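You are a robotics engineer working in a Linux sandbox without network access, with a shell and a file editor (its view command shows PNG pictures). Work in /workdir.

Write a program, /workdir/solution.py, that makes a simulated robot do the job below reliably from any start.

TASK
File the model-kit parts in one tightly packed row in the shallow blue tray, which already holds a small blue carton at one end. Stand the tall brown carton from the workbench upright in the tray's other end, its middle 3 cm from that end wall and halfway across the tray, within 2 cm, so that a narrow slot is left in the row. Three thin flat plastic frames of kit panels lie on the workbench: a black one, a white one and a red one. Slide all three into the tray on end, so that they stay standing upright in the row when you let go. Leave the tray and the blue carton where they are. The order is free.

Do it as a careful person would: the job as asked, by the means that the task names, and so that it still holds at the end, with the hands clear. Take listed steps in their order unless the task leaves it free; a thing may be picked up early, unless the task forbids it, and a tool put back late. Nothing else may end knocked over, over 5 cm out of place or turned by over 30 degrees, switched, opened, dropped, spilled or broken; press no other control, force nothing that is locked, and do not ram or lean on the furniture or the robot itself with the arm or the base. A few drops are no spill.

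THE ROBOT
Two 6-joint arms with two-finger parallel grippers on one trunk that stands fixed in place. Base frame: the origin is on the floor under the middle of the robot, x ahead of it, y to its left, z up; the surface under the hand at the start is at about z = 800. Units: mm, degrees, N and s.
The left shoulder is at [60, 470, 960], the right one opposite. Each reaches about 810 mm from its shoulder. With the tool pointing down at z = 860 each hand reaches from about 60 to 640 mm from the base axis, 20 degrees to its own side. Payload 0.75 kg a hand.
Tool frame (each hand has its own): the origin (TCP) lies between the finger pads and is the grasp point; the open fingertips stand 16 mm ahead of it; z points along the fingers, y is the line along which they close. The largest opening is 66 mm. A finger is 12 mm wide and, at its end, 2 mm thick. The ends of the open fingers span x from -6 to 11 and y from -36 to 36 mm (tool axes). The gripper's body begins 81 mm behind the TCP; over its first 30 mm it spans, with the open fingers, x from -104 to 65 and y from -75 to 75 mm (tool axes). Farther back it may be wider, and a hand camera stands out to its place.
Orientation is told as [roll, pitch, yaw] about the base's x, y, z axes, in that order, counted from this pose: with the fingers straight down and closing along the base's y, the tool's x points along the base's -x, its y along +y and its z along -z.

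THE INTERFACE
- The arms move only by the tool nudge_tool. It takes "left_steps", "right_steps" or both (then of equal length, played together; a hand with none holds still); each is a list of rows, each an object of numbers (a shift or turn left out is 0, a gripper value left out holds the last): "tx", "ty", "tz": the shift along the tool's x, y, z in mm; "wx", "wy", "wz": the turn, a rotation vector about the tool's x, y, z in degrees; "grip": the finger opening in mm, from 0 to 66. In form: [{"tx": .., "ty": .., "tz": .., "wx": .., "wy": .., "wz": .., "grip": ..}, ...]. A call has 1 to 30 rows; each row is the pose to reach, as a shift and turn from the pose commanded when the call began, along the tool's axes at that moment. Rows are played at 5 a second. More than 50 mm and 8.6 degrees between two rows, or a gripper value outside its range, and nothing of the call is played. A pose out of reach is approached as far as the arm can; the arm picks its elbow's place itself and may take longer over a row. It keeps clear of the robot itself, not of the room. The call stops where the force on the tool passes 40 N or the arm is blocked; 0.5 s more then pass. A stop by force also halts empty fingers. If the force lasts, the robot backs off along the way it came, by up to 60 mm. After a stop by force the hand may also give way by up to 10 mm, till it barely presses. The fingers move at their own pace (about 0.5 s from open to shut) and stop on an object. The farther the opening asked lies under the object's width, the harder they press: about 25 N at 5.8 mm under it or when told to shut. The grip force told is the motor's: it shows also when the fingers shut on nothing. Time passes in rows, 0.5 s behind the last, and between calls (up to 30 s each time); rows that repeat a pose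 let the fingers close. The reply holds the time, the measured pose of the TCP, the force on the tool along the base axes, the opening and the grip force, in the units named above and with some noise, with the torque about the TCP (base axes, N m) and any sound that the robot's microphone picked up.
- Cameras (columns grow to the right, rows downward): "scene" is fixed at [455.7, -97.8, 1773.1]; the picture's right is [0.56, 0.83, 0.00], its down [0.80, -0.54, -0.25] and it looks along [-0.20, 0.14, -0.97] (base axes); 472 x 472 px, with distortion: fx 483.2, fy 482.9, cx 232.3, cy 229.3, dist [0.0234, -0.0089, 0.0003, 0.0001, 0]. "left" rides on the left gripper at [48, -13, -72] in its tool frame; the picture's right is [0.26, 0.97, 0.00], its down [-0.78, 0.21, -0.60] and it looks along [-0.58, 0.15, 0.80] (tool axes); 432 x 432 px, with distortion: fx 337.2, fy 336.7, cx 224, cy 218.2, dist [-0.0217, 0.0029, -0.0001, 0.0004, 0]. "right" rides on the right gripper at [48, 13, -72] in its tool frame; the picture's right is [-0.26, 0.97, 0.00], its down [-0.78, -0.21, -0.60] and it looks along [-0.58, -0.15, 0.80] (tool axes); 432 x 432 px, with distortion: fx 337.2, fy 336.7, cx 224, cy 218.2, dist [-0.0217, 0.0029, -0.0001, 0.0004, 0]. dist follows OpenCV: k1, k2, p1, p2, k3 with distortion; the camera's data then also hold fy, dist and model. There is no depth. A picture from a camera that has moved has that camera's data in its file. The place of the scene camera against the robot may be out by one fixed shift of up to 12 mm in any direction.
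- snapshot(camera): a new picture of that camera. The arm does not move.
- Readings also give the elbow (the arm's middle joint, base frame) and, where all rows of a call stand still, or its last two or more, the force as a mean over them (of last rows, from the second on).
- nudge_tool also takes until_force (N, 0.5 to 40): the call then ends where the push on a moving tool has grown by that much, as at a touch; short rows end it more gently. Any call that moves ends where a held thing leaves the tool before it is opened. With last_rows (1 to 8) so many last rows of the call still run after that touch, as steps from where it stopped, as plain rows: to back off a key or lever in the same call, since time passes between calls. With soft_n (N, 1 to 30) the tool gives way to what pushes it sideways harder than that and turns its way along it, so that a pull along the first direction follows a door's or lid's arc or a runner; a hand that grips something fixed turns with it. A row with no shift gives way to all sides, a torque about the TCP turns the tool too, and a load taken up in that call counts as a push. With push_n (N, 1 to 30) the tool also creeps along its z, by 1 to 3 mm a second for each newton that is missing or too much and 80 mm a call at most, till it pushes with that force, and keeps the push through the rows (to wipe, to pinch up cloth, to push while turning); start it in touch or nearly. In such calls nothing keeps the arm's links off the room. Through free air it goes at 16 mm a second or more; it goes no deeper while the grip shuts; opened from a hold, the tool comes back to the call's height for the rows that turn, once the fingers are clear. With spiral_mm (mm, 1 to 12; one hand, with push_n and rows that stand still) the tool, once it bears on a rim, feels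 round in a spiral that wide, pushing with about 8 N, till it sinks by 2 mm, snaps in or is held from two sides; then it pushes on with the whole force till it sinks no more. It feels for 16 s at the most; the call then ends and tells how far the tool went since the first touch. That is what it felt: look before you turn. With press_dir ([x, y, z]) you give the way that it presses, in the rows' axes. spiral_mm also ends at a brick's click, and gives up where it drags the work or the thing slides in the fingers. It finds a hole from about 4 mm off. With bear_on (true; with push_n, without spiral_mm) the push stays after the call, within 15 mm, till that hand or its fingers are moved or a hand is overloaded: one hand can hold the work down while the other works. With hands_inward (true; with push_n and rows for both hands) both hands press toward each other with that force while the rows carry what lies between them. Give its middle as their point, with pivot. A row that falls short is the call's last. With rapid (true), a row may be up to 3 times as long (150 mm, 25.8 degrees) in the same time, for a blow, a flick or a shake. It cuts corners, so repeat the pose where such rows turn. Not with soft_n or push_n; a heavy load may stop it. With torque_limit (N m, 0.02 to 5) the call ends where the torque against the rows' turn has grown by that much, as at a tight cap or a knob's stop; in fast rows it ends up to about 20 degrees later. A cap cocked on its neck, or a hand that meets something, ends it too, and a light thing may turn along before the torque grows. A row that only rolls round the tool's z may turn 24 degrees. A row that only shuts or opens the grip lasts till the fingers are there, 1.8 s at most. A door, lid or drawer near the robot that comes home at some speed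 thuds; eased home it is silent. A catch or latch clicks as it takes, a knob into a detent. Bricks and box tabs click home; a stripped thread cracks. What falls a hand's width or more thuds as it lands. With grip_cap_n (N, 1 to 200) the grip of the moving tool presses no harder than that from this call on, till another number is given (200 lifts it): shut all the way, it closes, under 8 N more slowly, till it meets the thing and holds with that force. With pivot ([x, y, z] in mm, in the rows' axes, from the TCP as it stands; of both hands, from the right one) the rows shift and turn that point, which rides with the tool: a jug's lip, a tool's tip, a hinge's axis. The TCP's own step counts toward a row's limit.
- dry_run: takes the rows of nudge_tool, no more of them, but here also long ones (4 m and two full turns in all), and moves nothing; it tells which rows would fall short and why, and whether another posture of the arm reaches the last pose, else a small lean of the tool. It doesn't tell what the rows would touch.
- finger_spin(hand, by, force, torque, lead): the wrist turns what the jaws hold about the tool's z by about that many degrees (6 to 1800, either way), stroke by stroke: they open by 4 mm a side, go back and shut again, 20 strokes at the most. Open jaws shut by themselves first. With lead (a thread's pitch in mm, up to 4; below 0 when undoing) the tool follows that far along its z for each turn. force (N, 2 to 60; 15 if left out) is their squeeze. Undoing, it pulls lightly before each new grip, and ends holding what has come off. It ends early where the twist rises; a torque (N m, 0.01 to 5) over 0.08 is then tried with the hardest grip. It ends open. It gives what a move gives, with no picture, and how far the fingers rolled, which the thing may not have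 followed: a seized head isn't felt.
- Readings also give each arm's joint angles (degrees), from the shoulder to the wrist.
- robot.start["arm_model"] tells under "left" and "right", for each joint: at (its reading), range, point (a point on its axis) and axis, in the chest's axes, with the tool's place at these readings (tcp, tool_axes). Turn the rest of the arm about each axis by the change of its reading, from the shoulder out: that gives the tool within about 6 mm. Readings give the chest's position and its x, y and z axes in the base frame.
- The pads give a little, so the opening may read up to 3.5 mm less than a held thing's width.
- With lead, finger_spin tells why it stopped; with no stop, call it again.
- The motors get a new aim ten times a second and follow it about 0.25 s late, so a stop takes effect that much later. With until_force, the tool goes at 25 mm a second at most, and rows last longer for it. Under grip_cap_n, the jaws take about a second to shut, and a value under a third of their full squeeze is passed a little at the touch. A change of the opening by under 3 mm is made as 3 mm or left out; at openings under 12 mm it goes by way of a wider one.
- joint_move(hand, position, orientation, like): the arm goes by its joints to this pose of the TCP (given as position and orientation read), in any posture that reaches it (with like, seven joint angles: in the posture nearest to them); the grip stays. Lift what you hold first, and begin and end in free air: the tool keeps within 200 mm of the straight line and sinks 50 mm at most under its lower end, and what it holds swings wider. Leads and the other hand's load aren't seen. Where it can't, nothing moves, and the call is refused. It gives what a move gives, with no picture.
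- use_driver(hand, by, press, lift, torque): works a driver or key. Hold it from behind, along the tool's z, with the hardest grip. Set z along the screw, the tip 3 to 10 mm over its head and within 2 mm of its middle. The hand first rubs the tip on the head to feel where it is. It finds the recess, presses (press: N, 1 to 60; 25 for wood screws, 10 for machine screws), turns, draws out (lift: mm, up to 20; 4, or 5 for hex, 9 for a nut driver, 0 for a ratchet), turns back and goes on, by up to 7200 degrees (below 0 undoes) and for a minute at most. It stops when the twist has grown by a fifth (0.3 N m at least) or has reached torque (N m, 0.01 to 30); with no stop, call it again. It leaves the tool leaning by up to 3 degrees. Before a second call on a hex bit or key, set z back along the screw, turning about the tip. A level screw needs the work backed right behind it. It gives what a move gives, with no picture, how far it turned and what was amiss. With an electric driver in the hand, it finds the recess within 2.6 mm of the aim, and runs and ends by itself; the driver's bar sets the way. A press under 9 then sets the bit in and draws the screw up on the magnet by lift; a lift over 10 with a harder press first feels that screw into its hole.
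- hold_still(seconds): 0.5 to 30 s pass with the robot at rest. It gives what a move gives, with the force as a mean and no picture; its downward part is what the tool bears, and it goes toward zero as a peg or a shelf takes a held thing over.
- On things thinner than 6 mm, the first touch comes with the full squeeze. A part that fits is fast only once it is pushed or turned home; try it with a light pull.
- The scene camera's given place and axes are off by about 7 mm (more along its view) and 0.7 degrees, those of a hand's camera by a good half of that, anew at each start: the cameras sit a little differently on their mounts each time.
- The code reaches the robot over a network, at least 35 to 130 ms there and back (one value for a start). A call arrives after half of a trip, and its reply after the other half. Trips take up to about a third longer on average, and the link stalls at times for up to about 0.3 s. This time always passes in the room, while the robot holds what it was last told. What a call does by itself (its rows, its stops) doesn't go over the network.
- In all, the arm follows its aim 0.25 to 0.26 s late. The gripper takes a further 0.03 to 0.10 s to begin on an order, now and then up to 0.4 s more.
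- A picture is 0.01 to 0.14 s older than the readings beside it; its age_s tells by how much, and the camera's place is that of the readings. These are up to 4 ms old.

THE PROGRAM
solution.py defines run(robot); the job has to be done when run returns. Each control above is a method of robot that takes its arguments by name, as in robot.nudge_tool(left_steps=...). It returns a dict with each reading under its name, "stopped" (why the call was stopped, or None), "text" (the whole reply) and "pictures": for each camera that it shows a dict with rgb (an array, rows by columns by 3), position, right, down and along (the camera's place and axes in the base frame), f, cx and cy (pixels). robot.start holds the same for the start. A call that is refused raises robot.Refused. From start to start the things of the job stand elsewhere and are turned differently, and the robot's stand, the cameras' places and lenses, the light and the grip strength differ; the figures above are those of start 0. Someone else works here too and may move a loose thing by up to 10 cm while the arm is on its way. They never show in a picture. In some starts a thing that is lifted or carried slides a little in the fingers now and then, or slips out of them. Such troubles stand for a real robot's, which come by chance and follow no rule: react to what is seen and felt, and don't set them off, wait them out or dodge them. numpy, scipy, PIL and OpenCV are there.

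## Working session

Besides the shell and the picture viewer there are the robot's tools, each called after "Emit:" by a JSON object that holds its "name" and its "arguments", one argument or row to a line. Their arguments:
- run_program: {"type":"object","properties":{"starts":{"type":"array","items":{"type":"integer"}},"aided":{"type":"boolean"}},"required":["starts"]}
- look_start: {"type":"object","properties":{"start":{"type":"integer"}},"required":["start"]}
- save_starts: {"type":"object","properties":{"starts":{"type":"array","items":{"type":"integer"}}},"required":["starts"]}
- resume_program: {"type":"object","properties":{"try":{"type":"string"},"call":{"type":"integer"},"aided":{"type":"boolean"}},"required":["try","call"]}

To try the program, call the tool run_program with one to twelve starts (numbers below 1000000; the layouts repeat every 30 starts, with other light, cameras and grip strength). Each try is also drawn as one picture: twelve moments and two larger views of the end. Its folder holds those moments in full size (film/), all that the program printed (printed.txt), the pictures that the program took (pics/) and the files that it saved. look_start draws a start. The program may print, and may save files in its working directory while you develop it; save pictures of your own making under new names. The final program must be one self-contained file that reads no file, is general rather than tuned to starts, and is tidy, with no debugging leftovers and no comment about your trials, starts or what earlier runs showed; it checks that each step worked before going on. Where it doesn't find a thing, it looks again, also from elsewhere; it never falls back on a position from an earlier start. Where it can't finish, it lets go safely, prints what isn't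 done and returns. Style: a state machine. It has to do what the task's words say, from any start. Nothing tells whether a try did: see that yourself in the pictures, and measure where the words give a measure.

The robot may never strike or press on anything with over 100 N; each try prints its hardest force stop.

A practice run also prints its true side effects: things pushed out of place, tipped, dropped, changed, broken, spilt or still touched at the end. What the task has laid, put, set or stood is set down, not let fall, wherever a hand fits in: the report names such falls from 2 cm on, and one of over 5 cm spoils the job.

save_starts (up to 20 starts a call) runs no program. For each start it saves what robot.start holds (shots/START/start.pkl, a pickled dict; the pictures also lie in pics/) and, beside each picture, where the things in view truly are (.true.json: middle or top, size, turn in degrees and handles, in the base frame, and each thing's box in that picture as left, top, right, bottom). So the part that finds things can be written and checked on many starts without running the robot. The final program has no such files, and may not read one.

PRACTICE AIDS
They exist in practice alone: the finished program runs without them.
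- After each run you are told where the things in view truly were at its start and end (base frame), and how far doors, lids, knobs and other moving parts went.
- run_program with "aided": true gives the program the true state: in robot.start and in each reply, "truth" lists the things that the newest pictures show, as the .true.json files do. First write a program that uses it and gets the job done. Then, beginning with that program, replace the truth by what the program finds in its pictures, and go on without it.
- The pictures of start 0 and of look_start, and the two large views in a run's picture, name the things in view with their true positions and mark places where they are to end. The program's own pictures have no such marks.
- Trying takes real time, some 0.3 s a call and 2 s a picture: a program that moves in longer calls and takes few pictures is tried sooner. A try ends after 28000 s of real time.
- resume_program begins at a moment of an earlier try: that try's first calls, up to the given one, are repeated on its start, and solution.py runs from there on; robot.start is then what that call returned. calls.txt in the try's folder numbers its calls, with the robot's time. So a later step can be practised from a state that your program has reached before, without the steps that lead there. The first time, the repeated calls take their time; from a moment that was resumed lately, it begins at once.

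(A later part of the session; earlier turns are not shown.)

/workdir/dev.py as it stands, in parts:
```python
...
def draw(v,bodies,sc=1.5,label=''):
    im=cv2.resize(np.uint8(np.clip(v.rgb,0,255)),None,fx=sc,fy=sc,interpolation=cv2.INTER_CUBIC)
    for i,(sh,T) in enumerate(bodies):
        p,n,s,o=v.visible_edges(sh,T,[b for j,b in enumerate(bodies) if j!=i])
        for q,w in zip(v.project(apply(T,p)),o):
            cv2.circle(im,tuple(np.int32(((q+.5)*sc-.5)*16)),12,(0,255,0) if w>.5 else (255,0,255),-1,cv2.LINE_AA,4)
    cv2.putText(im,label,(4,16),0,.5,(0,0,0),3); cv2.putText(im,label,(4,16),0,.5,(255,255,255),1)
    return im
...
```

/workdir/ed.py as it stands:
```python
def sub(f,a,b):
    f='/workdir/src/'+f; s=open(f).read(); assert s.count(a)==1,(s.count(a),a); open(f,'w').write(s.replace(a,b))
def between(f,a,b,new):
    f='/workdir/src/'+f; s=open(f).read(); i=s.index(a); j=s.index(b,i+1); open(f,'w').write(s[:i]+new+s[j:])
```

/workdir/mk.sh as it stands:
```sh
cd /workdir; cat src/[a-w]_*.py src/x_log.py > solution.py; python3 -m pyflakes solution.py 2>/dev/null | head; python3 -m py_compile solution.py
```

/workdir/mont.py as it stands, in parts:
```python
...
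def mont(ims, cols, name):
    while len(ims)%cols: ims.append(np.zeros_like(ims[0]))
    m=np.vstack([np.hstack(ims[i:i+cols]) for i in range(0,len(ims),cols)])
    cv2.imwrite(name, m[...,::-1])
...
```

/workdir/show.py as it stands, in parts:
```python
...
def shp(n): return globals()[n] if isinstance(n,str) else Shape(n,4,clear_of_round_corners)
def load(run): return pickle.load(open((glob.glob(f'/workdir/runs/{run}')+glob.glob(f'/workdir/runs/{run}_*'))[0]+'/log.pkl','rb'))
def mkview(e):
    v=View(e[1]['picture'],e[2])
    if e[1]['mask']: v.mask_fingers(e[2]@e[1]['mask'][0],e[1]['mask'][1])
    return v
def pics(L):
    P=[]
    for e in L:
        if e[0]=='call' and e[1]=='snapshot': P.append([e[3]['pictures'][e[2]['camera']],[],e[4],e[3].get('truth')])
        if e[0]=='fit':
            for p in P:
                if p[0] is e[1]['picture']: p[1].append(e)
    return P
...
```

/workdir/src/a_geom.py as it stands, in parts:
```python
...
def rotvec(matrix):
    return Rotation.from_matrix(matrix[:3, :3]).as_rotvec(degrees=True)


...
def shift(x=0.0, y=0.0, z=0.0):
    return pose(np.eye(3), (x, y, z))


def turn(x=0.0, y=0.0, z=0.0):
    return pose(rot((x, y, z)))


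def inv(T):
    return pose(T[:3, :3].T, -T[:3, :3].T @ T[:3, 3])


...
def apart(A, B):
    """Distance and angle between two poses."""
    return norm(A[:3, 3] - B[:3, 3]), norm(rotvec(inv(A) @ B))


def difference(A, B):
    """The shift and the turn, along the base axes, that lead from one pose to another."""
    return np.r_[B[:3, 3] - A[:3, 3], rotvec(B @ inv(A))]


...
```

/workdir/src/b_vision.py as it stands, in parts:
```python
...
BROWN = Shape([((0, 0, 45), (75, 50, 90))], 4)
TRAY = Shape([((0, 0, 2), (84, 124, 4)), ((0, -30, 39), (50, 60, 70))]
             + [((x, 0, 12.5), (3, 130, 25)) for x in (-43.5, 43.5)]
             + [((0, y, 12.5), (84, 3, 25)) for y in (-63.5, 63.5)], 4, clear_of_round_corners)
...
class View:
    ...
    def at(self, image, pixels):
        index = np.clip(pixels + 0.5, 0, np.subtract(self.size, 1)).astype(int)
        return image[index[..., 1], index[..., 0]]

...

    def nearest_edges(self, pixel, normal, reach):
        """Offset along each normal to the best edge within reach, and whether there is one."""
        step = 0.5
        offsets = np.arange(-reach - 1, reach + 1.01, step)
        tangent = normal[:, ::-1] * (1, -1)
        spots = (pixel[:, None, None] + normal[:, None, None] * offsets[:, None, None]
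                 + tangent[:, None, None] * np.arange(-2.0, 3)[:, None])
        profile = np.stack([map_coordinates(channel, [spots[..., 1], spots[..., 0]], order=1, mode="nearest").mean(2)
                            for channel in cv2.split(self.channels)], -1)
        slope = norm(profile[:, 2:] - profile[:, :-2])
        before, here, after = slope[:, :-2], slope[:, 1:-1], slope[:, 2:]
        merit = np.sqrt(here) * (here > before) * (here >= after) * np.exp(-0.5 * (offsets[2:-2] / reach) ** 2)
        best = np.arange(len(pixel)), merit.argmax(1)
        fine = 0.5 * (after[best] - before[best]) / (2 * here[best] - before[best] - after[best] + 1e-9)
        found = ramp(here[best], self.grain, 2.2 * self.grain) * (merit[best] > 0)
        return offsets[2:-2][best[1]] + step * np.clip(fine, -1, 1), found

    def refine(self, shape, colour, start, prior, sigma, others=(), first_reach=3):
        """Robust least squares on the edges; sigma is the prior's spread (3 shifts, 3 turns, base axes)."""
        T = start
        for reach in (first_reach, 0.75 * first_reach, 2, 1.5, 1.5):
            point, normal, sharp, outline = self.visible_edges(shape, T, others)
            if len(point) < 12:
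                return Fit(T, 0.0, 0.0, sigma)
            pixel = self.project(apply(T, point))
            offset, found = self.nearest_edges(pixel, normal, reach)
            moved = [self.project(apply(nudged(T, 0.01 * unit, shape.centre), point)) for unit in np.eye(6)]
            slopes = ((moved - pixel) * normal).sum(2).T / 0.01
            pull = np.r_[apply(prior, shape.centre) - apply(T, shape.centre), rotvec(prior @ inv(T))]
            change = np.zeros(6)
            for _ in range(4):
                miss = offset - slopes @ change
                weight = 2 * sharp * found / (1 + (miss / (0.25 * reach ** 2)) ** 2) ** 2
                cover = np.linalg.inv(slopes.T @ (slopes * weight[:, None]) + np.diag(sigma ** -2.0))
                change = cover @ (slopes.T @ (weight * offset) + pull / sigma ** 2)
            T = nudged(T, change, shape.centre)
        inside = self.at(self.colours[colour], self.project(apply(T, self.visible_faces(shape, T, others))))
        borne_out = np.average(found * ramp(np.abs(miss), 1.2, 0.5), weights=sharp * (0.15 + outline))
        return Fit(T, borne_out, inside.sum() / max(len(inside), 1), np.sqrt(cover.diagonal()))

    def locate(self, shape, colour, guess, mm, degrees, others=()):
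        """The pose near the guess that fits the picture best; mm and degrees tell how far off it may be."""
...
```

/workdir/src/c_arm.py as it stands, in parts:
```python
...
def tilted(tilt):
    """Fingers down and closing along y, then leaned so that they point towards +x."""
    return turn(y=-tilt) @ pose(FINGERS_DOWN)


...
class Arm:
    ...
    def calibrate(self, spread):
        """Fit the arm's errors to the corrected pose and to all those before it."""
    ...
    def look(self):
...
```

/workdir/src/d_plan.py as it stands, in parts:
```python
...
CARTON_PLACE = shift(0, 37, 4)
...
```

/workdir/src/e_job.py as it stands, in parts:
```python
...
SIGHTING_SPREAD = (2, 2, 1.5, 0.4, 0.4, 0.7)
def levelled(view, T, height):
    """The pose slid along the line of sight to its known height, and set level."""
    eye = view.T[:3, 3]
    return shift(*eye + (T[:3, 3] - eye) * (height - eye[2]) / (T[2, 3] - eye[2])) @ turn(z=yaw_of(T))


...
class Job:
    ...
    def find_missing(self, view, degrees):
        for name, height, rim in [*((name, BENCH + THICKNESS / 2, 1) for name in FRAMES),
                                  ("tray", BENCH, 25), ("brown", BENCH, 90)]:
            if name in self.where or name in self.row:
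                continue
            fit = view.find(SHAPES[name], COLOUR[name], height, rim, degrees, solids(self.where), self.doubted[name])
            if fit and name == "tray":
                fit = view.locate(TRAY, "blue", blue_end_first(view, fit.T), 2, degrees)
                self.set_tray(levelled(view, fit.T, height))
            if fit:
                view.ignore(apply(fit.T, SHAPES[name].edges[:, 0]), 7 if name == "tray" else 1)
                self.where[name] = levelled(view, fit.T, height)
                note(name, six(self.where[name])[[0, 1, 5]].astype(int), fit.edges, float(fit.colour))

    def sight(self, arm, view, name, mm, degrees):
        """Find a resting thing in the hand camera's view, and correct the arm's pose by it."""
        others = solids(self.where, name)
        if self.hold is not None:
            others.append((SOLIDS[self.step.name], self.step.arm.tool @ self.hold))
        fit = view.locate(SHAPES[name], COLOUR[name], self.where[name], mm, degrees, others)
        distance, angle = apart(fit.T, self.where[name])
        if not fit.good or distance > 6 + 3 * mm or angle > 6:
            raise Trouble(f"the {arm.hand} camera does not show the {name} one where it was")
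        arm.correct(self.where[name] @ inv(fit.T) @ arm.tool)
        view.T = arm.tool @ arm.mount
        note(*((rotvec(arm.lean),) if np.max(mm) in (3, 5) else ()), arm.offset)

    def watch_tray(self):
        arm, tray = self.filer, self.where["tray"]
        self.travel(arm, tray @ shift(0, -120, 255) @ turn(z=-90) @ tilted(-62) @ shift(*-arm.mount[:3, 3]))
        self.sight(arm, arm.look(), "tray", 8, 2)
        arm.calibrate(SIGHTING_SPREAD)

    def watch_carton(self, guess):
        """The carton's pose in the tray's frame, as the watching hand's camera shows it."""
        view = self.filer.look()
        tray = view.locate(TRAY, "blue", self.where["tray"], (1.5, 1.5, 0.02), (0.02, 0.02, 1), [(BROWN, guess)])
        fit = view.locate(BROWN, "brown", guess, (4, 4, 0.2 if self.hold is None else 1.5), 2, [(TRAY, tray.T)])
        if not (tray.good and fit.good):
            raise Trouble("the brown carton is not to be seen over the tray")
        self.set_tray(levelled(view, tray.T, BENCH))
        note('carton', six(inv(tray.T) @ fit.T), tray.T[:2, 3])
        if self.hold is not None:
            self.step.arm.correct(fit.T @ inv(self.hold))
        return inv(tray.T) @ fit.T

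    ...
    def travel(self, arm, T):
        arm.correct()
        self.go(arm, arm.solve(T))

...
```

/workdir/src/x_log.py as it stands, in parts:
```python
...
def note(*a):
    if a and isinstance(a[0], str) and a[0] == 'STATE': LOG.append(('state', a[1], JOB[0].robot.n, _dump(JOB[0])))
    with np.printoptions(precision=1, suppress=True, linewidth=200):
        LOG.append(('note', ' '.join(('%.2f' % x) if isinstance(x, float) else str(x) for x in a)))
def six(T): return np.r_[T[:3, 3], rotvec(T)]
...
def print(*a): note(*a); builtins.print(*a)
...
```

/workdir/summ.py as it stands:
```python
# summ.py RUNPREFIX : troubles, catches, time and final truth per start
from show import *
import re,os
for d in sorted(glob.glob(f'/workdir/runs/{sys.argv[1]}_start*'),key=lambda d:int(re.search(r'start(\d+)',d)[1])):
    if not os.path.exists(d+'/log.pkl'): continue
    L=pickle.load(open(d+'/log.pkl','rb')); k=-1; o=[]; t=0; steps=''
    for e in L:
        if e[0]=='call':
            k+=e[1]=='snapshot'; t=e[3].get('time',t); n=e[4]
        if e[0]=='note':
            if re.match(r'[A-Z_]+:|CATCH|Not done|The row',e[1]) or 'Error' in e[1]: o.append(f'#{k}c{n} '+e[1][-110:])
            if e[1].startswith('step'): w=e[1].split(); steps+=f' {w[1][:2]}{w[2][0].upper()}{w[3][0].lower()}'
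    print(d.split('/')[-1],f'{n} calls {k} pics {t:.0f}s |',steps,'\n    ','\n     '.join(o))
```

```bash
cd /workdir && cat > t_a.py <<'E'
from show import *
L=load('017_start24'); P=pics(L)
ft,fb=P[15][1][:2]
tray=ft[9]; guess=fb[5]
v=mkview(fb)
f=v.locate(BROWN,'brown',guess,fb[6],(0.15,0.15,2),[(TRAY,tray)])
print(six(inv(tray)@f.T).round(1),f.edges,six(inv(tray)@guess).round(1))
g=tray@shift(1,37,4)@turn(z=1)
f2=v.refine(BROWN,'brown',g,guess,np.array([4,4,.2,.15,.15,2]),[(TRAY,tray)])
print(six(inv(tray)@f2.T).round(1),f2.edges)
ims=[draw(v,[(BROWN,T),(TRAY,tray)],4,'')[120:1200,650:1500] for T in (f.T,g)]
mont(ims,2,'/workdir/m1.png')
print(P[15][3])
E
python t_a.py
```

```text
[ 0.3 33.6  4.  -0.  -0.  -0. ] 0.684958396512179 [-0.5 36.8  4.   0.  -0.  -0.1]
[ 0.4 36.6  4.  -0.  -0.   0.2] 0.4971104329492129
[{'name': 'box of model ballast', 'centre': [401.0, 49.0, 849.0], 'size': [75.0, 50.0, 90.0], 'yaw': 1.0, 'tilt': 0, 'foot_top_z': [804.0, 894.0]}, {'name': 'parts tray', 'top': [400.0, 12.0, 804.0], 'size': [124.0, 84.0], 'yaw': -89.0}, {'name': 'sprue of kit panels', 'centre': [307.0, -164.0, 801.0], 'size': [55.0, 90.0, 3.0], 'yaw': -80.0, 'tilt': 0, 'foot_top_z': [800.0, 803.0]}, {'name': 'sprue of kit panels', 'centre': [380.0, 111.0, 801.0], 'size': [55.0, 90.0, 3.0], 'yaw': 90.0, 'tilt': 0, 'foot_top_z': [800.0, 803.0]}, {'name': 'sprue of kit panels', 'centre': [385.0, 289.0, 801.0], 'size': [55.0, 90.0, 3.0], 'yaw': 93.0, 'tilt': 0, 'foot_top_z': [800.0, 803.0]}, {'name': 'box of model diodes', 'centre': [401.0, -18.0, 839.0], 'size': [60.0, 50.0, 70.0], 'yaw': -89.0, 'tilt': 0, 'foot_top_z': [804.0, 874.0]}, {'name': 'parts tray', 'centre': [400.0, 12.0, 812.0], 'size': [130.0, 90.0, 25.0], 'yaw': -89.0, 'tilt': 0, 'foot_top_z': [800.0, 825.0]}]
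```

View /workdir/m1.png

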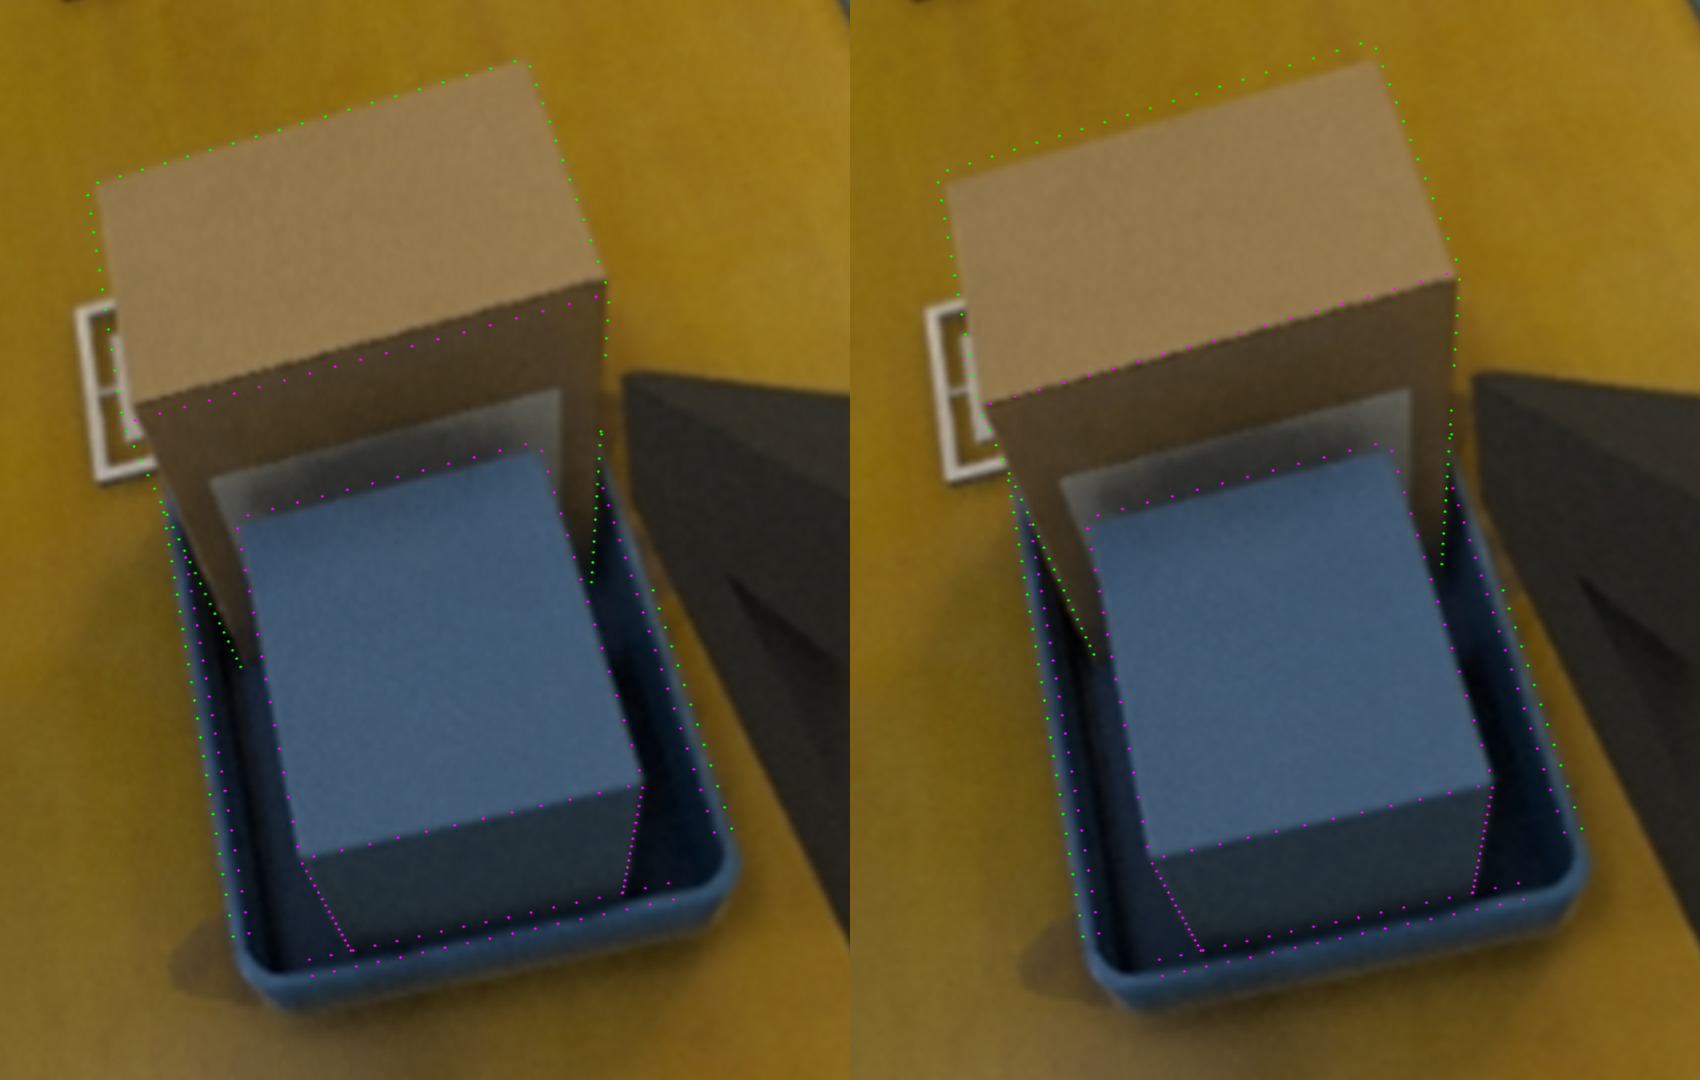

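```bash
cd /workdir && cat > t_a.py <<'E'
from show import *
np.set_printoptions(precision=1,suppress=True,linewidth=200)
for d in sorted(sum([glob.glob(f'/workdir/runs/{r}_start*') for r in ('015','016','017')],[])):
    L=pickle.load(open(d+'/log.pkl','rb'))
    for e in L:
        if e[0]=='fit' and e[3]=='TRAY' and np.ndim(e[6])==0 and e[6]==8:
            v=mkview(e); others=[(shp(a),T) for a,T in e[8]]
            o=f'{d[-7:]} {e[10]:.2f} {difference(e[5],e[9])}'
            f=v.locate(TRAY,'blue',e[5],8,0.7,others); o+=f' | {f.edges:.2f} {difference(e[5],f.T)} {f.spread}'
            print(o)
L=load('017_start24'); P=pics(L)
e=P[4][1][0]; v=mkview(e); f=v.locate(TRAY,'blue',e[5],8,0.7,[(shp(a),T) for a,T in e[8]])
ims=[draw(v,[(TRAY,T)],4,'')[420:1250,750:1500] for T in (e[9],f.T)]
mont(ims,2,'/workdir/m1.png')
E
OMP_NUM_THREADS=1 python t_a.py
```

```text
_start2 0.92 [-3.9 -1.6 -3.1 -0.4  1.1  0.7] | 0.92 [-3.8 -1.5 -3.2 -0.3  1.   0.7] [0.1 0.3 0.3 0.2 0.2 0.1]
_start5 0.93 [-8.  -8.4 -9.5 -1.2  0.1 -0.7] | 0.93 [-8.  -8.2 -9.6 -1.1  0.1 -0.6] [0.1 0.3 0.4 0.2 0.2 0.1]
_start6 0.94 [ 1.  -4.2 -2.4 -0.3 -0.1 -1.1] | 0.94 [ 1.  -4.1 -2.3 -0.3 -0.1 -1.1] [0.1 0.3 0.3 0.2 0.2 0.1]
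_start7 0.95 [-9.2 -3.6 -6.5 -1.2  1.5  0.4] | 0.93 [-9.  -3.4 -6.7 -1.1  1.4  0.4] [0.1 0.3 0.4 0.2 0.2 0.1]
_start7 0.94 [-2.2 -1.7 -0.7 -0.1  0.2  0.4] | 0.94 [-2.1 -1.6 -0.8 -0.1  0.1  0.4] [0.1 0.3 0.3 0.2 0.2 0.1]
_start8 0.93 [-10.9  -8.1  -9.1  -1.7   0.6   0.6] | 0.93 [-10.8  -7.9  -9.2  -1.5   0.6   0.6] [0.1 0.3 0.4 0.2 0.2 0.1]
_start8 0.93 [-2.8 -2.1 -0.6 -0.2 -0.1  0.7] | 0.93 [-2.8 -2.  -0.6 -0.1 -0.1  0.7] [0.1 0.3 0.3 0.2 0.2 0.1]
_start8 0.93 [-1.4 -1.2 -0.5 -0.1 -0.   0.4] | 0.93 [-1.4 -1.1 -0.5 -0.1 -0.   0.4] [0.1 0.3 0.3 0.2 0.2 0.1]
_start9 0.93 [-3.2 -9.9 -8.8 -1.8 -1.5 -0.9] | 0.90 [-3.3 -9.6 -9.  -1.7 -1.3 -0.9] [0.1 0.3 0.4 0.2 0.2 0.1]
start10 0.93 [-9.2 -6.8 -5.4 -1.   0.3  0.7] | 0.93 [-9.1 -6.7 -5.5 -1.   0.3  0.7] [0.1 0.3 0.3 0.2 0.2 0.1]
start11 0.92 [-1.2 -2.2 -1.6  0.2 -0.3  0.6] | 0.92 [-1.2 -2.3 -1.6  0.1 -0.2  0.6] [0.1 0.3 0.3 0.2 0.2 0.1]
start11 0.93 [-0.6  0.2 -0.5  0.2 -0.1  0.4] | 0.93 [-0.6  0.2 -0.5  0.2 -0.1  0.4] [0.1 0.3 0.3 0.2 0.2 0.1]
start12 0.92 [-3.5 -7.4 -6.9 -1.2 -0.1 -1.1] | 0.92 [-3.5 -7.2 -6.9 -1.1 -0.1 -1.1] [0.1 0.3 0.3 0.2 0.2 0.1]
start13 0.94 [ 2.4 -5.7 -1.7 -0.3 -1.2 -0.7] | 0.94 [ 2.3 -5.6 -1.7 -0.2 -1.1 -0.7] [0.1 0.3 0.4 0.2 0.2 0.1]
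start14 0.93 [ 2.3 -4.5 -3.6  0.  -0.3 -1. ] | 0.93 [ 2.3 -4.5 -3.6  0.  -0.3 -0.9] [0.1 0.3 0.3 0.2 0.2 0.1]
start15 0.93 [-4.  -8.7 -8.6 -1.6 -1.1 -0.3] | 0.91 [-4.1 -8.5 -8.7 -1.4 -1.  -0.3] [0.1 0.3 0.3 0.2 0.2 0.1]
start16 0.93 [-3.4 -9.8 -8.9 -1.9 -0.5 -1. ] | 0.91 [-3.4 -9.5 -9.1 -1.7 -0.4 -1. ] [0.1 0.3 0.3 0.2 0.2 0.1]
_start8 0.92 [-10.5  -7.8  -8.3  -1.6   0.6   0.7] | 0.92 [-10.4  -7.6  -8.4  -1.5   0.6   0.6] [0.1 0.3 0.3 0.2 0.2 0.1]
_start8 0.93 [-2.4 -1.9 -0.4 -0.  -0.1  0.6] | 0.93 [-2.4 -1.9 -0.4 -0.  -0.   0.6] [0.1 0.3 0.3 0.2 0.2 0.1]
start17 0.92 [-1.1 -4.2 -2.7 -0.2 -0.2 -0. ] | 0.92 [-1.1 -4.1 -2.8 -0.1 -0.2 -0. ] [0.1 0.3 0.3 0.2 0.2 0.1]
start18 0.94 [  0.2 -11.1  -7.3  -1.5  -2.5  -1.7] | 0.85 [ -0.2 -10.7  -7.8  -1.3  -2.1  -1.7] [0.2 0.3 0.4 0.2 0.2 0.2]
start19 0.93 [-2.9 -2.2 -3.2 -0.1  0.7  0.2] | 0.93 [-2.9 -2.1 -3.2 -0.1  0.7  0.2] [0.1 0.3 0.3 0.2 0.2 0.1]
start19 0.91 [-0.7 -0.4 -0.6  0.1  0.1  0.4] | 0.91 [-0.7 -0.4 -0.6  0.1  0.1  0.4] [0.1 0.3 0.3 0.2 0.2 0.1]
start20 0.94 [-12.   -7.7 -11.8  -2.    1.    0.4] | 0.94 [-11.9  -7.4 -11.9  -1.8   0.9   0.4] [0.1 0.3 0.4 0.2 0.2 0.1]
start20 0.93 [-1.9 -1.8 -1.5 -0.3  0.   0.6] | 0.93 [-1.9 -1.7 -1.5 -0.2  0.   0.5] [0.1 0.3 0.3 0.2 0.2 0.1]
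start21 0.94 [-2.2 -1.1 -0.3  0.1  0.6 -0.2] | 0.93 [-2.2 -1.1 -0.3  0.1  0.5 -0.1] [0.1 0.3 0.3 0.2 0.2 0.1]
start22 0.95 [ -8.  -12.  -11.6  -2.2  -1.   -0.2] | 0.94 [ -8.1 -11.7 -11.7  -1.9  -0.9  -0.3] [0.1 0.3 0.4 0.2 0.2 0.1]
start23 0.94 [ 3.7 -3.9 -2.3 -0.4 -1.2 -1.5] | 0.93 [ 3.6 -3.8 -2.4 -0.3 -1.1 -1.4] [0.1 0.3 0.4 0.2 0.2 0.1]
start24 0.83 [-1.7  0.1 -0.6  2.3  0.9  0.7] | 0.85 [-1.7 -2.8 -1.9  0.3  1.   0.6] [0.1 0.3 0.3 0.2 0.2 0.1]
start24 0.93 [-1.8 -0.5 -0.6 -0.9  0.3  0.7] | 0.93 [-1.7 -0.  -0.6 -0.6  0.3  0.6] [0.2 0.3 0.4 0.3 0.2 0.2]
start25 0.93 [ 0.7 -5.  -3.7 -0.8 -1.1 -0.8] | 0.91 [ 0.5 -4.8 -3.8 -0.7 -1.  -0.8] [0.1 0.3 0.3 0.2 0.2 0.1]
```

View /workdir/m1.png

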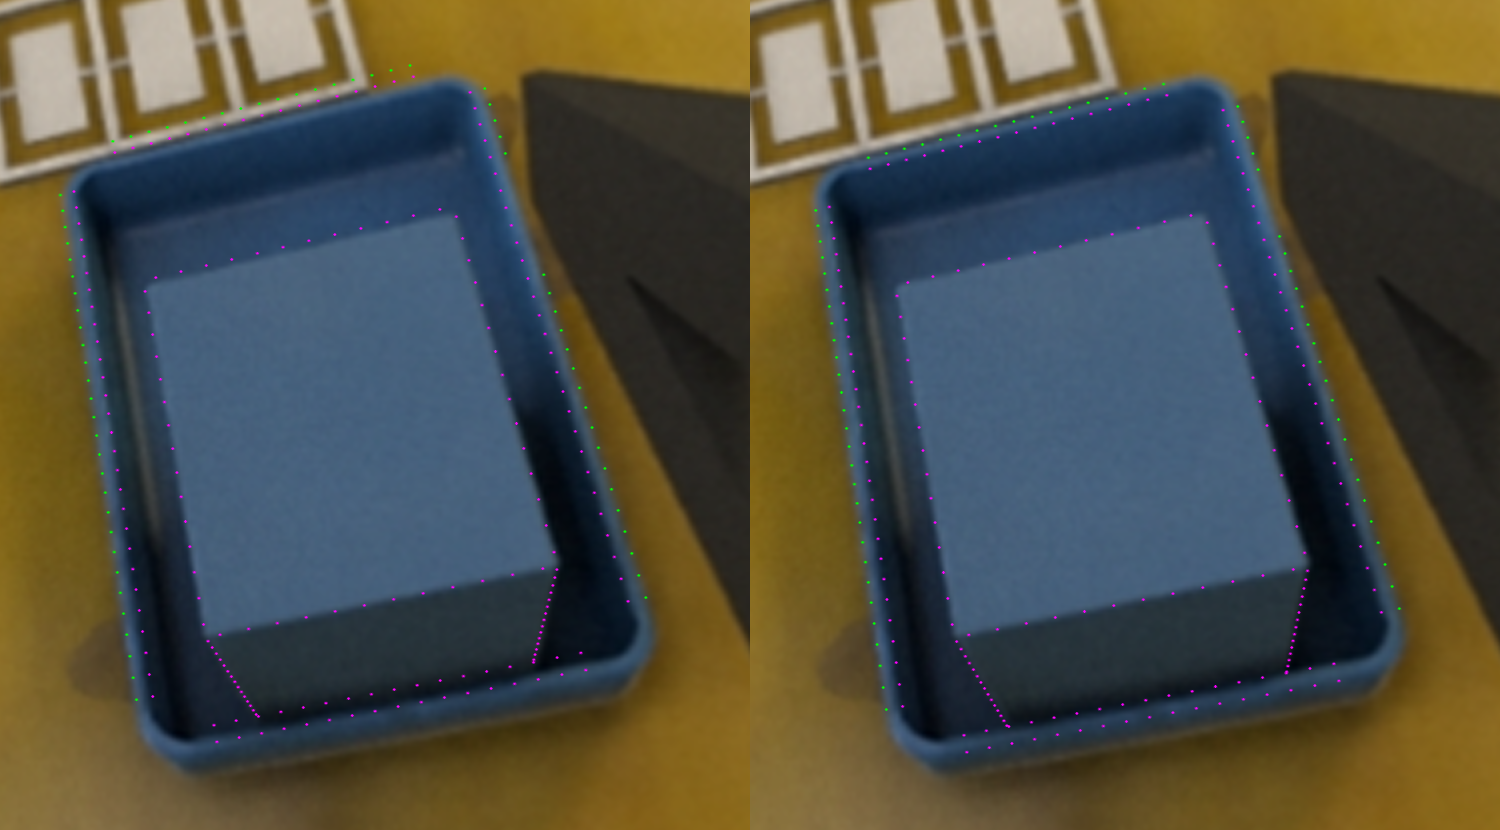

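```bash
cd /workdir && cp -r src keep/src017 && cat dev.py ed.py && python - <<'E'
from ed import *
sub('b_vision.py','''            offset, found = self.nearest_edges(pixel, normal, reach)
            moved''','''            offset, found = self.nearest_edges(pixel, normal, reach, self.foreign(colour))
            moved''')
sub('b_vision.py','''    def nearest_edges(self, pixel, normal, reach):
        """Offset along each normal to the best edge within reach, and whether there is one."""''','''    def foreign(self, colour):
        """Where the picture shows a frame's bars, which could be taken for the tray's rim."""
        return np.maximum(self.colours["white"], self.colours["red"]) if colour == "blue" else None

    def nearest_edges(self, pixel, normal, reach, foreign=None):
        """Offset along each normal to the best edge within reach, and whether there is one."""''')
sub('b_vision.py','''        best = np.arange(len(pixel)), merit.argmax(1)
''','''        if foreign is not None:
            merit *= self.at(foreign, spots[:, :-4, 2] - 0.5 * normal[:, None]) < 0.5
        best = np.arange(len(pixel)), merit.argmax(1)
''')
E
sh mk.sh; cat > t_reg.py <<'E'
# regression of logged fits of one shape against the current vision code
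from show import *
np.set_printoptions(precision=1,suppress=True,linewidth=200)
shape=sys.argv[1]; every=int(sys.argv[2]); n=0; D=[]
for d in sorted(sum([glob.glob(f'/workdir/runs/{r}_start*') for r in sys.argv[3:]],[])):
    L=pickle.load(open(d+'/log.pkl','rb')); k=-1
    for e in L:
        if e[0]=='call' and e[1]=='snapshot': k+=1
        if e[0]=='fit' and e[3]==shape and e[1]['mask']:
            n+=1
            if n%every and not (np.ndim(e[6])==0 and e[6]>=8): continue
            f=mkview(e).locate(shp(e[3]),e[4],e[5],e[6],e[7],[(shp(a),T) for a,T in e[8]])
            df=difference(e[9],f.T); D.append([*df,f.edges-e[10]])
            if (np.abs(df).max()>0.5 or abs(f.edges-e[10])>0.05) and max(e[10],f.edges)>0.7: print(d[-11:],k,e[6],'%.2f %.2f'%(e[10],f.edges),df)
np.set_printoptions(precision=3); print(len(D),np.median(D,0))
E
OMP_NUM_THREADS=1 python t_reg.py TRAY 4 017 > o1.txt & OMP_NUM_THREADS=1 python t_reg.py TRAY 4 016 > o2.txt; wait; cat o1.txt o2.txt
```

```text
import pickle, json, glob, time, sys
for f in sorted(glob.glob('/workdir/src/[a-z]_*.py')):
    if not f.split('/')[-1].startswith(('x_','z_')): exec(compile(open(f).read(),f,'exec'))
from mont import mont
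np.set_printoptions(precision=1,suppress=True,linewidth=200)
def rpose(r,h): return pose(Rotation.from_euler('xyz', r[h+'_orientation'], degrees=True).as_matrix() @ FINGERS_DOWN, r[h+'_position'])
def draw(v,bodies,sc=1.5,label=''):
    im=cv2.resize(np.uint8(np.clip(v.rgb,0,255)),None,fx=sc,fy=sc,interpolation=cv2.INTER_CUBIC)
    for i,(sh,T) in enumerate(bodies):
        p,n,s,o=v.visible_edges(sh,T,[b for j,b in enumerate(bodies) if j!=i])
        for q,w in zip(v.project(apply(T,p)),o):
            cv2.circle(im,tuple(np.int32(((q+.5)*sc-.5)*16)),12,(0,255,0) if w>.5 else (255,0,255),-1,cv2.LINE_AA,4)
    cv2.putText(im,label,(4,16),0,.5,(0,0,0),3); cv2.putText(im,label,(4,16),0,.5,(255,255,255),1)
    return im
def true_poses(things):
    out={}
    things=[t for t in things if 'centre' in t]
    for t in things:
        c=t['centre']
        if 'ballast' in t['name']: out['brown']=shift(c[0],c[1],c[2]-45)@turn(z=t['yaw'])
        if 'diodes' in t['name']: out['blue']=shift(c[0],c[1],804)@turn(z=t['yaw']+90)
        if 'parts tray' in t['name']: out['tray']=shift(c[0],c[1],800)@turn(z=t['yaw']+90)
    fr=sorted([t for t in things if 'sprue' in t['name']],key=lambda t:t['centre'][1])
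    for n,t in zip(('black','white','red'),fr): out[n]=shift(*t['centre'][:2],801.5)@turn(z=t['yaw']+90)
    return out
def truth(i): return true_poses(json.load(open(f'/workdir/shots/{i%30}/pics/000_scene.true.json'))['things'])
def shot(i): return pickle.load(open(f'/workdir/shots/{i}/start.pkl','rb'))
def six(T): return np.r_[T[:3,3],rotvec(T)]
def note(*a): pass
def sub(f,a,b):
    f='/workdir/src/'+f; s=open(f).read(); assert s.count(a)==1,(s.count(a),a); open(f,'w').write(s.replace(a,b))
def between(f,a,b,new):
    f='/workdir/src/'+f; s=open(f).read(); i=s.index(a); j=s.index(b,i+1); open(f,'w').write(s[:i]+new+s[j:])
017_start17 1 14 0.91 0.76 [-0.2  0.1  0.1  0.   0.1 -0.2]
017_start17 10 (1.5, 1.5, 0.02) 0.91 0.85 [-0.  0. -0.  0.  0.  0.]
017_start17 76 1.5 0.96 0.90 [-0. -0. -0. -0.  0.  0.]
017_start18 1 14 0.90 0.72 [-0.3  0.2  0.2 -0.   0.1 -0.3]
017_start18 8 (1.5, 1.5, 0.02) 0.90 0.84 [ 0. -0. -0. -0.  0.  0.]
017_start18 12 (1.5, 1.5, 0.02) 0.89 0.80 [ 0. -0.  0. -0.  0. -0.]
017_start18 69 1 0.81 0.75 [ 0.  0.  0.  0. -0. -0.]
017_start19 1 14 0.86 0.70 [-0.6 -0.1  0.1 -0.1  0.4 -0.4]
017_start19 13 (1.5, 1.5, 0.02) 0.91 0.81 [-0.  0. -0.  0.  0.  0.]
017_start19 23 4 0.91 0.86 [ 0. -0.  0.  0. -0. -0.]
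017_start19 31 2 0.82 0.74 [-0.  -0.1 -0.  -0.1  0.   0. ]
017_start19 85 4 0.87 0.80 [ 0. -0. -0. -0. -0. -0.]
017_start19 93 2 0.85 0.73 [-0. -0. -0. -0.  0.  0.]
017_start20 1 14 0.91 0.77 [-0.3 -0.1  0.1 -0.1  0.2 -0.2]
017_start20 2 14 0.84 0.77 [ 0. -0.  0. -0. -0.  0.]
017_start20 14 (1.5, 1.5, 0.02) 0.90 0.78 [-0. -0. -0.  0.  0.  0.]
017_start20 18 (1.5, 1.5, 0.02) 0.90 0.83 [ 0.  0. -0.  0.  0. -0.]
017_start20 75 1 0.93 0.85 [-0. -0. -0. -0.  0.  0.]
017_start21 1 14 0.92 0.71 [-0.2 -0.   0.1 -0.1  0.1 -0.1]
017_start21 1 14 0.53 0.76 [ -9.1 -61.9  27.2   2.    2.1   0.4]
017_start21 2 14 0.86 0.79 [ 0. -0. -0. -0. -0. -0.]
017_start21 4 8 0.94 0.84 [-0.  -0.  -0.1 -0.   0.  -0. ]
017_start21 11 (1.5, 1.5, 0.02) 0.86 0.72 [ 0. -0. -0.  0.  0. -0.]
017_start21 28 1.5 0.98 0.91 [ 0. -0. -0. -0. -0. -0.]
017_start21 32 1 0.96 0.82 [ 0. -0. -0. -0. -0. -0.]
017_start21 55 4 0.96 0.90 [ 0. -0.  0.  0. -0. -0.]
017_start21 59 1 0.95 0.87 [ 0. -0. -0. -0. -0. -0.]
017_start21 63 2 0.87 0.59 [ 0.1 -0.3 -0.3 -0.2 -0.  -0.1]
017_start21 80 1 0.96 0.89 [-0. -0. -0. -0.  0.  0.]
017_start22 1 14 0.91 0.64 [-0.6  0.3  0.5  0.1  0.3 -0.3]
017_start22 2 14 0.89 0.65 [ 1.  -0.   0.2  0.  -0.7 -0.1]
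017_start22 4 8 0.95 0.85 [ 0.  -0.  -0.1 -0.  -0.   0. ]
017_start22 9 (1.5, 1.5, 0.02) 0.84 0.71 [ 0.  0. -0.  0. -0. -0.]
017_start22 13 (1.5, 1.5, 0.02) 0.89 0.73 [ 0.  0. -0.  0. -0. -0.]
017_start22 30 1 0.93 0.86 [ 0. -0. -0. -0. -0. -0.]
017_start22 34 1 0.81 0.61 [ 0.1 -0.  -0.1  0.  -0.   0. ]
017_start22 50 1.5 0.96 0.86 [ 0.  -0.  -0.1 -0.  -0.  -0. ]
017_start22 54 1 0.92 0.74 [ 0.  0. -0.  0. -0. -0.]
017_start22 58 1 0.92 0.83 [ 0.  -0.  -0.1  0.  -0.  -0. ]
017_start22 62 2 0.86 0.64 [ 0.1  0.  -0.   0.  -0.1 -0.1]
017_start22 75 1.5 0.96 0.76 [ 0.1 -1.6 -0.  -0.  -0.  -0.1]
017_start22 79 1 0.96 0.76 [ 0.  -0.5 -0.  -0.  -0.  -0. ]
017_start22 83 2 0.87 0.63 [-0.   0.  -0.1 -0.   0.   0. ]
017_start23 2 14 0.92 0.81 [ 0.1  0.  -0.1 -0.  -0.1  0. ]
017_start23 4 8 0.94 0.87 [-0.  -0.1 -0.1 -0.1  0.   0. ]
017_start23 10 (1.5, 1.5, 0.02) 0.91 0.77 [-0. -0. -0.  0.  0.  0.]
017_start23 29 2 0.92 0.81 [ 0. -0. -0. -0. -0.  0.]
017_start23 49 1 0.92 0.78 [ 0. -0.  0.  0. -0.  0.]
017_start23 74 1 0.92 0.77 [-0.  -0.  -0.1 -0.   0.   0.1]
017_start24 1 14 0.93 0.71 [-0.3 -0.   0.3 -0.1  0.2 -0.1]
017_start24 2 14 0.93 0.87 [-0.  0. -0.  0.  0. -0.]
017_start24 4 8 0.83 0.81 [-0.2 -2.8 -1.2 -2.   0.2 -0.1]
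017_start24 8 (1.5, 1.5, 0.02) 0.83 0.73 [ 0. -0.  0. -0. -0. -0.]
017_start24 12 (1.5, 1.5, 0.02) 0.84 0.75 [ 0.1 -1.4 -0.   0.   0.  -0.1]
017_start24 24 (1.5, 1.5, 0.02) 0.91 0.76 [-0.  0. -0.  0.  0. -0.]
017_start25 1 14 0.87 0.57 [-0.2 -0.   0.1 -0.   0.1 -0.1]
017_start25 2 14 0.92 0.87 [ 0. -0. -0.  0. -0. -0.]
017_start25 10 (1.5, 1.5, 0.02) 0.90 0.80 [-0.  0. -0. -0.  0.  0.]
017_start25 86 1.5 0.82 0.74 [-0. -0. -0.  0.  0.  0.]
017_start25 90 1 0.94 0.85 [-0.  0. -0. -0.  0.  0.]
125 [-0.002 -0.001 -0.003 -0.     0.    -0.    -0.049]
016_start10 1 14 0.90 0.83 [-0.6  0.7  0.6  0.1  0.3 -0.3]
016_start10 2 14 0.90 0.77 [ 0.  -0.  -0.  -0.  -0.   0.1]
016_start10 28 2 0.88 0.78 [-0.  0. -0.  0.  0.  0.]
016_start10 68 1 0.92 0.86 [ 0. -0.  0. -0. -0.  0.]
016_start11 1 14 0.89 0.82 [-0.1  0.   0.   0.   0.  -0.1]
016_start11 31 2 0.82 0.75 [-0.  -2.4 -0.2 -0.1  0.  -0. ]
016_start11 41 1 0.89 0.82 [-0.  0. -0. -0.  0.  0.]
016_start12 1 14 0.84 0.74 [-0. -0.  0. -0.  0. -0.]
016_start12 2 14 0.86 0.77 [ 0. -0.  0. -0. -0.  0.]
016_start12 11 (1.5, 1.5, 0.02) 0.87 0.75 [-0.1 -0.  -0.  -0.   0.   0.1]
016_start12 25 1 0.94 0.89 [ 0. -0. -0. -0. -0. -0.]
016_start12 43 2 0.91 0.80 [ 0.  0. -0.  0. -0. -0.]
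016_start12 63 1 0.94 0.84 [ 0.  0.  0.  0. -0. -0.]
016_start13 1 14 0.88 0.82 [-0.1 -0.   0.  -0.   0.1 -0.1]
016_start13 2 14 0.88 0.76 [-0.   0.   0.1  0.   0.  -0. ]
016_start13 42 1.5 0.94 0.89 [-0. -0. -0. -0.  0.  0.]
016_start13 46 1 0.93 0.82 [-0. -0. -0. -0.  0.  0.]
016_start13 63 4 0.89 0.84 [-1.7 -0.  -8.2  0.   0.  -0. ]
016_start14 1 14 0.92 0.86 [ 0. -0.  0.  0. -0. -0.]
016_start14 8 (1.5, 1.5, 0.02) 0.91 0.84 [-0.  0. -0. -0.  0.  0.]
016_start14 12 (1.5, 1.5, 0.02) 0.91 0.83 [-0. -0. -0.  0.  0. -0.]
016_start14 27 1 0.92 0.86 [ 0. -0.  0. -0. -0.  0.]
016_start14 71 1 0.80 0.57 [ 0.2 -0.8  0.1 -0.  -0.  -0.3]
016_start15 1 14 0.81 0.49 [-0.1  0.   0.   0.   0.1 -0. ]
016_start15 9 (1.5, 1.5, 0.02) 0.89 0.80 [-0.  0. -0. -0.  0.  0.]
016_start15 27 1 0.92 0.87 [-0. -0. -0. -0.  0.  0.]
016_start15 37 1.5 0.94 0.86 [-0.  0. -0. -0.  0.  0.]
016_start15 41 1 0.90 0.84 [-0.  0. -0. -0.  0.  0.]
016_start15 67 1.5 0.96 0.89 [-0.  -0.  -0.1 -0.   0.   0. ]
016_start15 71 1 0.93 0.87 [-0. -0. -0.  0.  0.  0.]
016_start16 1 14 0.89 0.84 [-0.1 -0.   0.   0.   0.2 -0.1]
016_start16 2 14 0.84 0.76 [ 0. -0. -0. -0. -0.  0.]
016_start16 11 (1.5, 1.5, 0.02) 0.89 0.75 [-0.  0. -0. -0.  0.  0.]
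016_start16 29 2 0.89 0.79 [ 0.   0.6 -0.1  0.4 -0.   0. ]
016_start16 49 1 0.98 0.91 [ 0.  0.  0.  0. -0. -0.]
016_start16 69 1 0.84 0.80 [ 0.1  0.   0.5 -0.  -0.1 -0.1]
/016_start8 1 14 0.94 0.71 [-0.3  0.   0.1 -0.   0.1 -0.2]
/016_start8 2 14 0.85 0.76 [ 0.1 -0.  -0.  -0.  -0.   0. ]
/016_start8 16 (1.5, 1.5, 0.02) 0.89 0.77 [-0. -0. -0. -0.  0.  0.]
/016_start8 30 1 0.91 0.80 [-0.  0. -0. -0.  0.  0.]
/016_start8 55 2 0.88 0.81 [-0.   0.1 -0.   0.1 -0.   0. ]
/016_start8 76 1 0.92 0.81 [-0. -0. -0. -0.  0.  0.]
108 [-0.005 -0.    -0.005 -0.     0.     0.001 -0.044]
```

```bash
cd /workdir && cp keep/src017/b_vision.py src/ && python - <<'E'
from ed import *
between('e_job.py','    def watch_tray(self):','    def watch_carton','''    def watch_tray(self):
        """Point the filing hand's camera at the tray, from a place where nothing behind it muddles its rim."""
        arm, tray = self.filer, self.where["tray"]
        for back in (120, 95, 140, 110):
            self.travel(arm, tray @ shift(0, -back, 255) @ turn(z=-90) @ tilted(-62) @ shift(*-arm.mount[:3, 3]))
            if self.sight(arm, arm.look(), "tray", 8, 1.5).edges > 0.88:
                break
        arm.calibrate(SIGHTING_SPREAD)

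''')
sub('e_job.py','''        note(*((rotvec(arm.lean),) if np.max(mm) in (3, 5) else ()), arm.offset)
''','''        note(*((rotvec(arm.lean),) if np.max(mm) in (3, 5) else ()), arm.offset)
        return fit
''')
sub('e_job.py','''        fit = view.locate(BROWN, "brown", guess, (4, 4, 0.2 if self.hold is None else 1.5), 2, [(TRAY, tray.T)])
        if not (tray.good and fit.good):''','''        fit = view.locate(BROWN, "brown", guess, (4, 4, 0.2 if self.hold is None else 1.5), (0.15, 2, 2),
                          [(TRAY, tray.T)])
        if not tray.good or fit.merit < 0.65:''')
sub('e_job.py','''                self.where[name] = levelled(view, fit.T, height)
''','''                in_tray = name == "brown" and "tray" in self.where and apart(fit.T, self.where["tray"])[0] < 50
                self.where[name] = levelled(view, fit.T, height + in_tray * CARTON_PLACE[2, 3])
''')
E
sh mk.sh; python summ.py 017
```

```text
017_start17 420 calls 83 pics 570s |  brLs blRo blRo blRo whLl whRo reLl reRo 
     #19c88 OFFER_FRAME: stopped in row 16 (right hand): the held thing left the tool
     #25c112 OFFER_FRAME: stopped in row 6 (right hand): the held thing left the tool
     #83c420 The row is complete.
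017_start18 362 calls 73 pics 493s |  brLs whRo whRo blRo reLl reLl reLl reRo 
     #18c85 GRASP: stopped in row 5 (right hand): the held thing left the tool
     #27c126 AIM_FRAME: stopped in row 2 (right hand): the held thing left the tool
     #46c222 APPROACH: the left camera does not show the red one where it was
     #51c243 GRASP: stopped in row 5 (left hand): the held thing left the tool
     #73c362 The row is complete.
017_start19 522 calls 94 pics 711s |  brLs brLs blRo whLl whRo whRo reLl reRo 
     #5c25 APPROACH: the left camera does not show the brown one where it was
     #48c236 CATCH [ 0.7  5.1 64.9]
     #50c251 CATCH [ 2.6  5.  86.9]
     #57c315 AIM_FRAME: the white frame does not come to rest over the slot
     #94c522 The row is complete.
017_start20 405 calls 79 pics 549s |  brLs brLs blRo whLl whRo reLl reRo 
     #7c33 APPROACH: the left camera does not show the brown one where it was
     #79c405 The row is complete.
017_start21 433 calls 86 pics 602s |  brLs blRl blRo whLl whRo whRo reLl reRo 
     #48c230 GRASP: the fingers do not get down beside the white frame
     #86c433 The row is complete.
017_start22 470 calls 84 pics 621s |  brLs blRl blRo reLl reRo whLl whRo 
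     #65c358 APPROACH: the left camera does not show the white one where it was
     #84c470 The row is complete.
017_start23 397 calls 77 pics 547s |  brLs blRo whLl whRo reLl reRo reRo 
     #61c310 GRASP: stopped in row 5 (right hand): the held thing left the tool
     #77c397 The row is complete.
017_start24 133 calls 26 pics 210s |  brLs brLs 
     #15c76 RELEASE_CARTON: the brown carton does not stand against the tray's end wall
     #24c117 STAND_CARTON: the brown carton is not to be seen over the tray
     #25c132 SEARCH: found nothing more that can be picked up
     #26c133 SEARCH: found nothing more that can be picked up
     #26c133 Not done. Missing from the row: brown, white, red, black
017_start25 529 calls 94 pics 710s |  brLs blRo blRo whLl whRo reLl reRo 
     #24c117 CATCH [ 1.7  6.1 65.2]
     #26c129 CATCH [ 0.6  8.8 83.4]
     #29c156 CATCH [ 1.1  8.  90.7]
     #31c173 CATCH [ 2.6  8.6 91.9]
     #33c189 CATCH [ 1.2  9.1 94.6]
     #35c206 CATCH [ 2.6  9.1 92.4]
     #37c223 SLIDE_FRAME: the black frame is held up on its way down
     #94c529 The row is complete.
```

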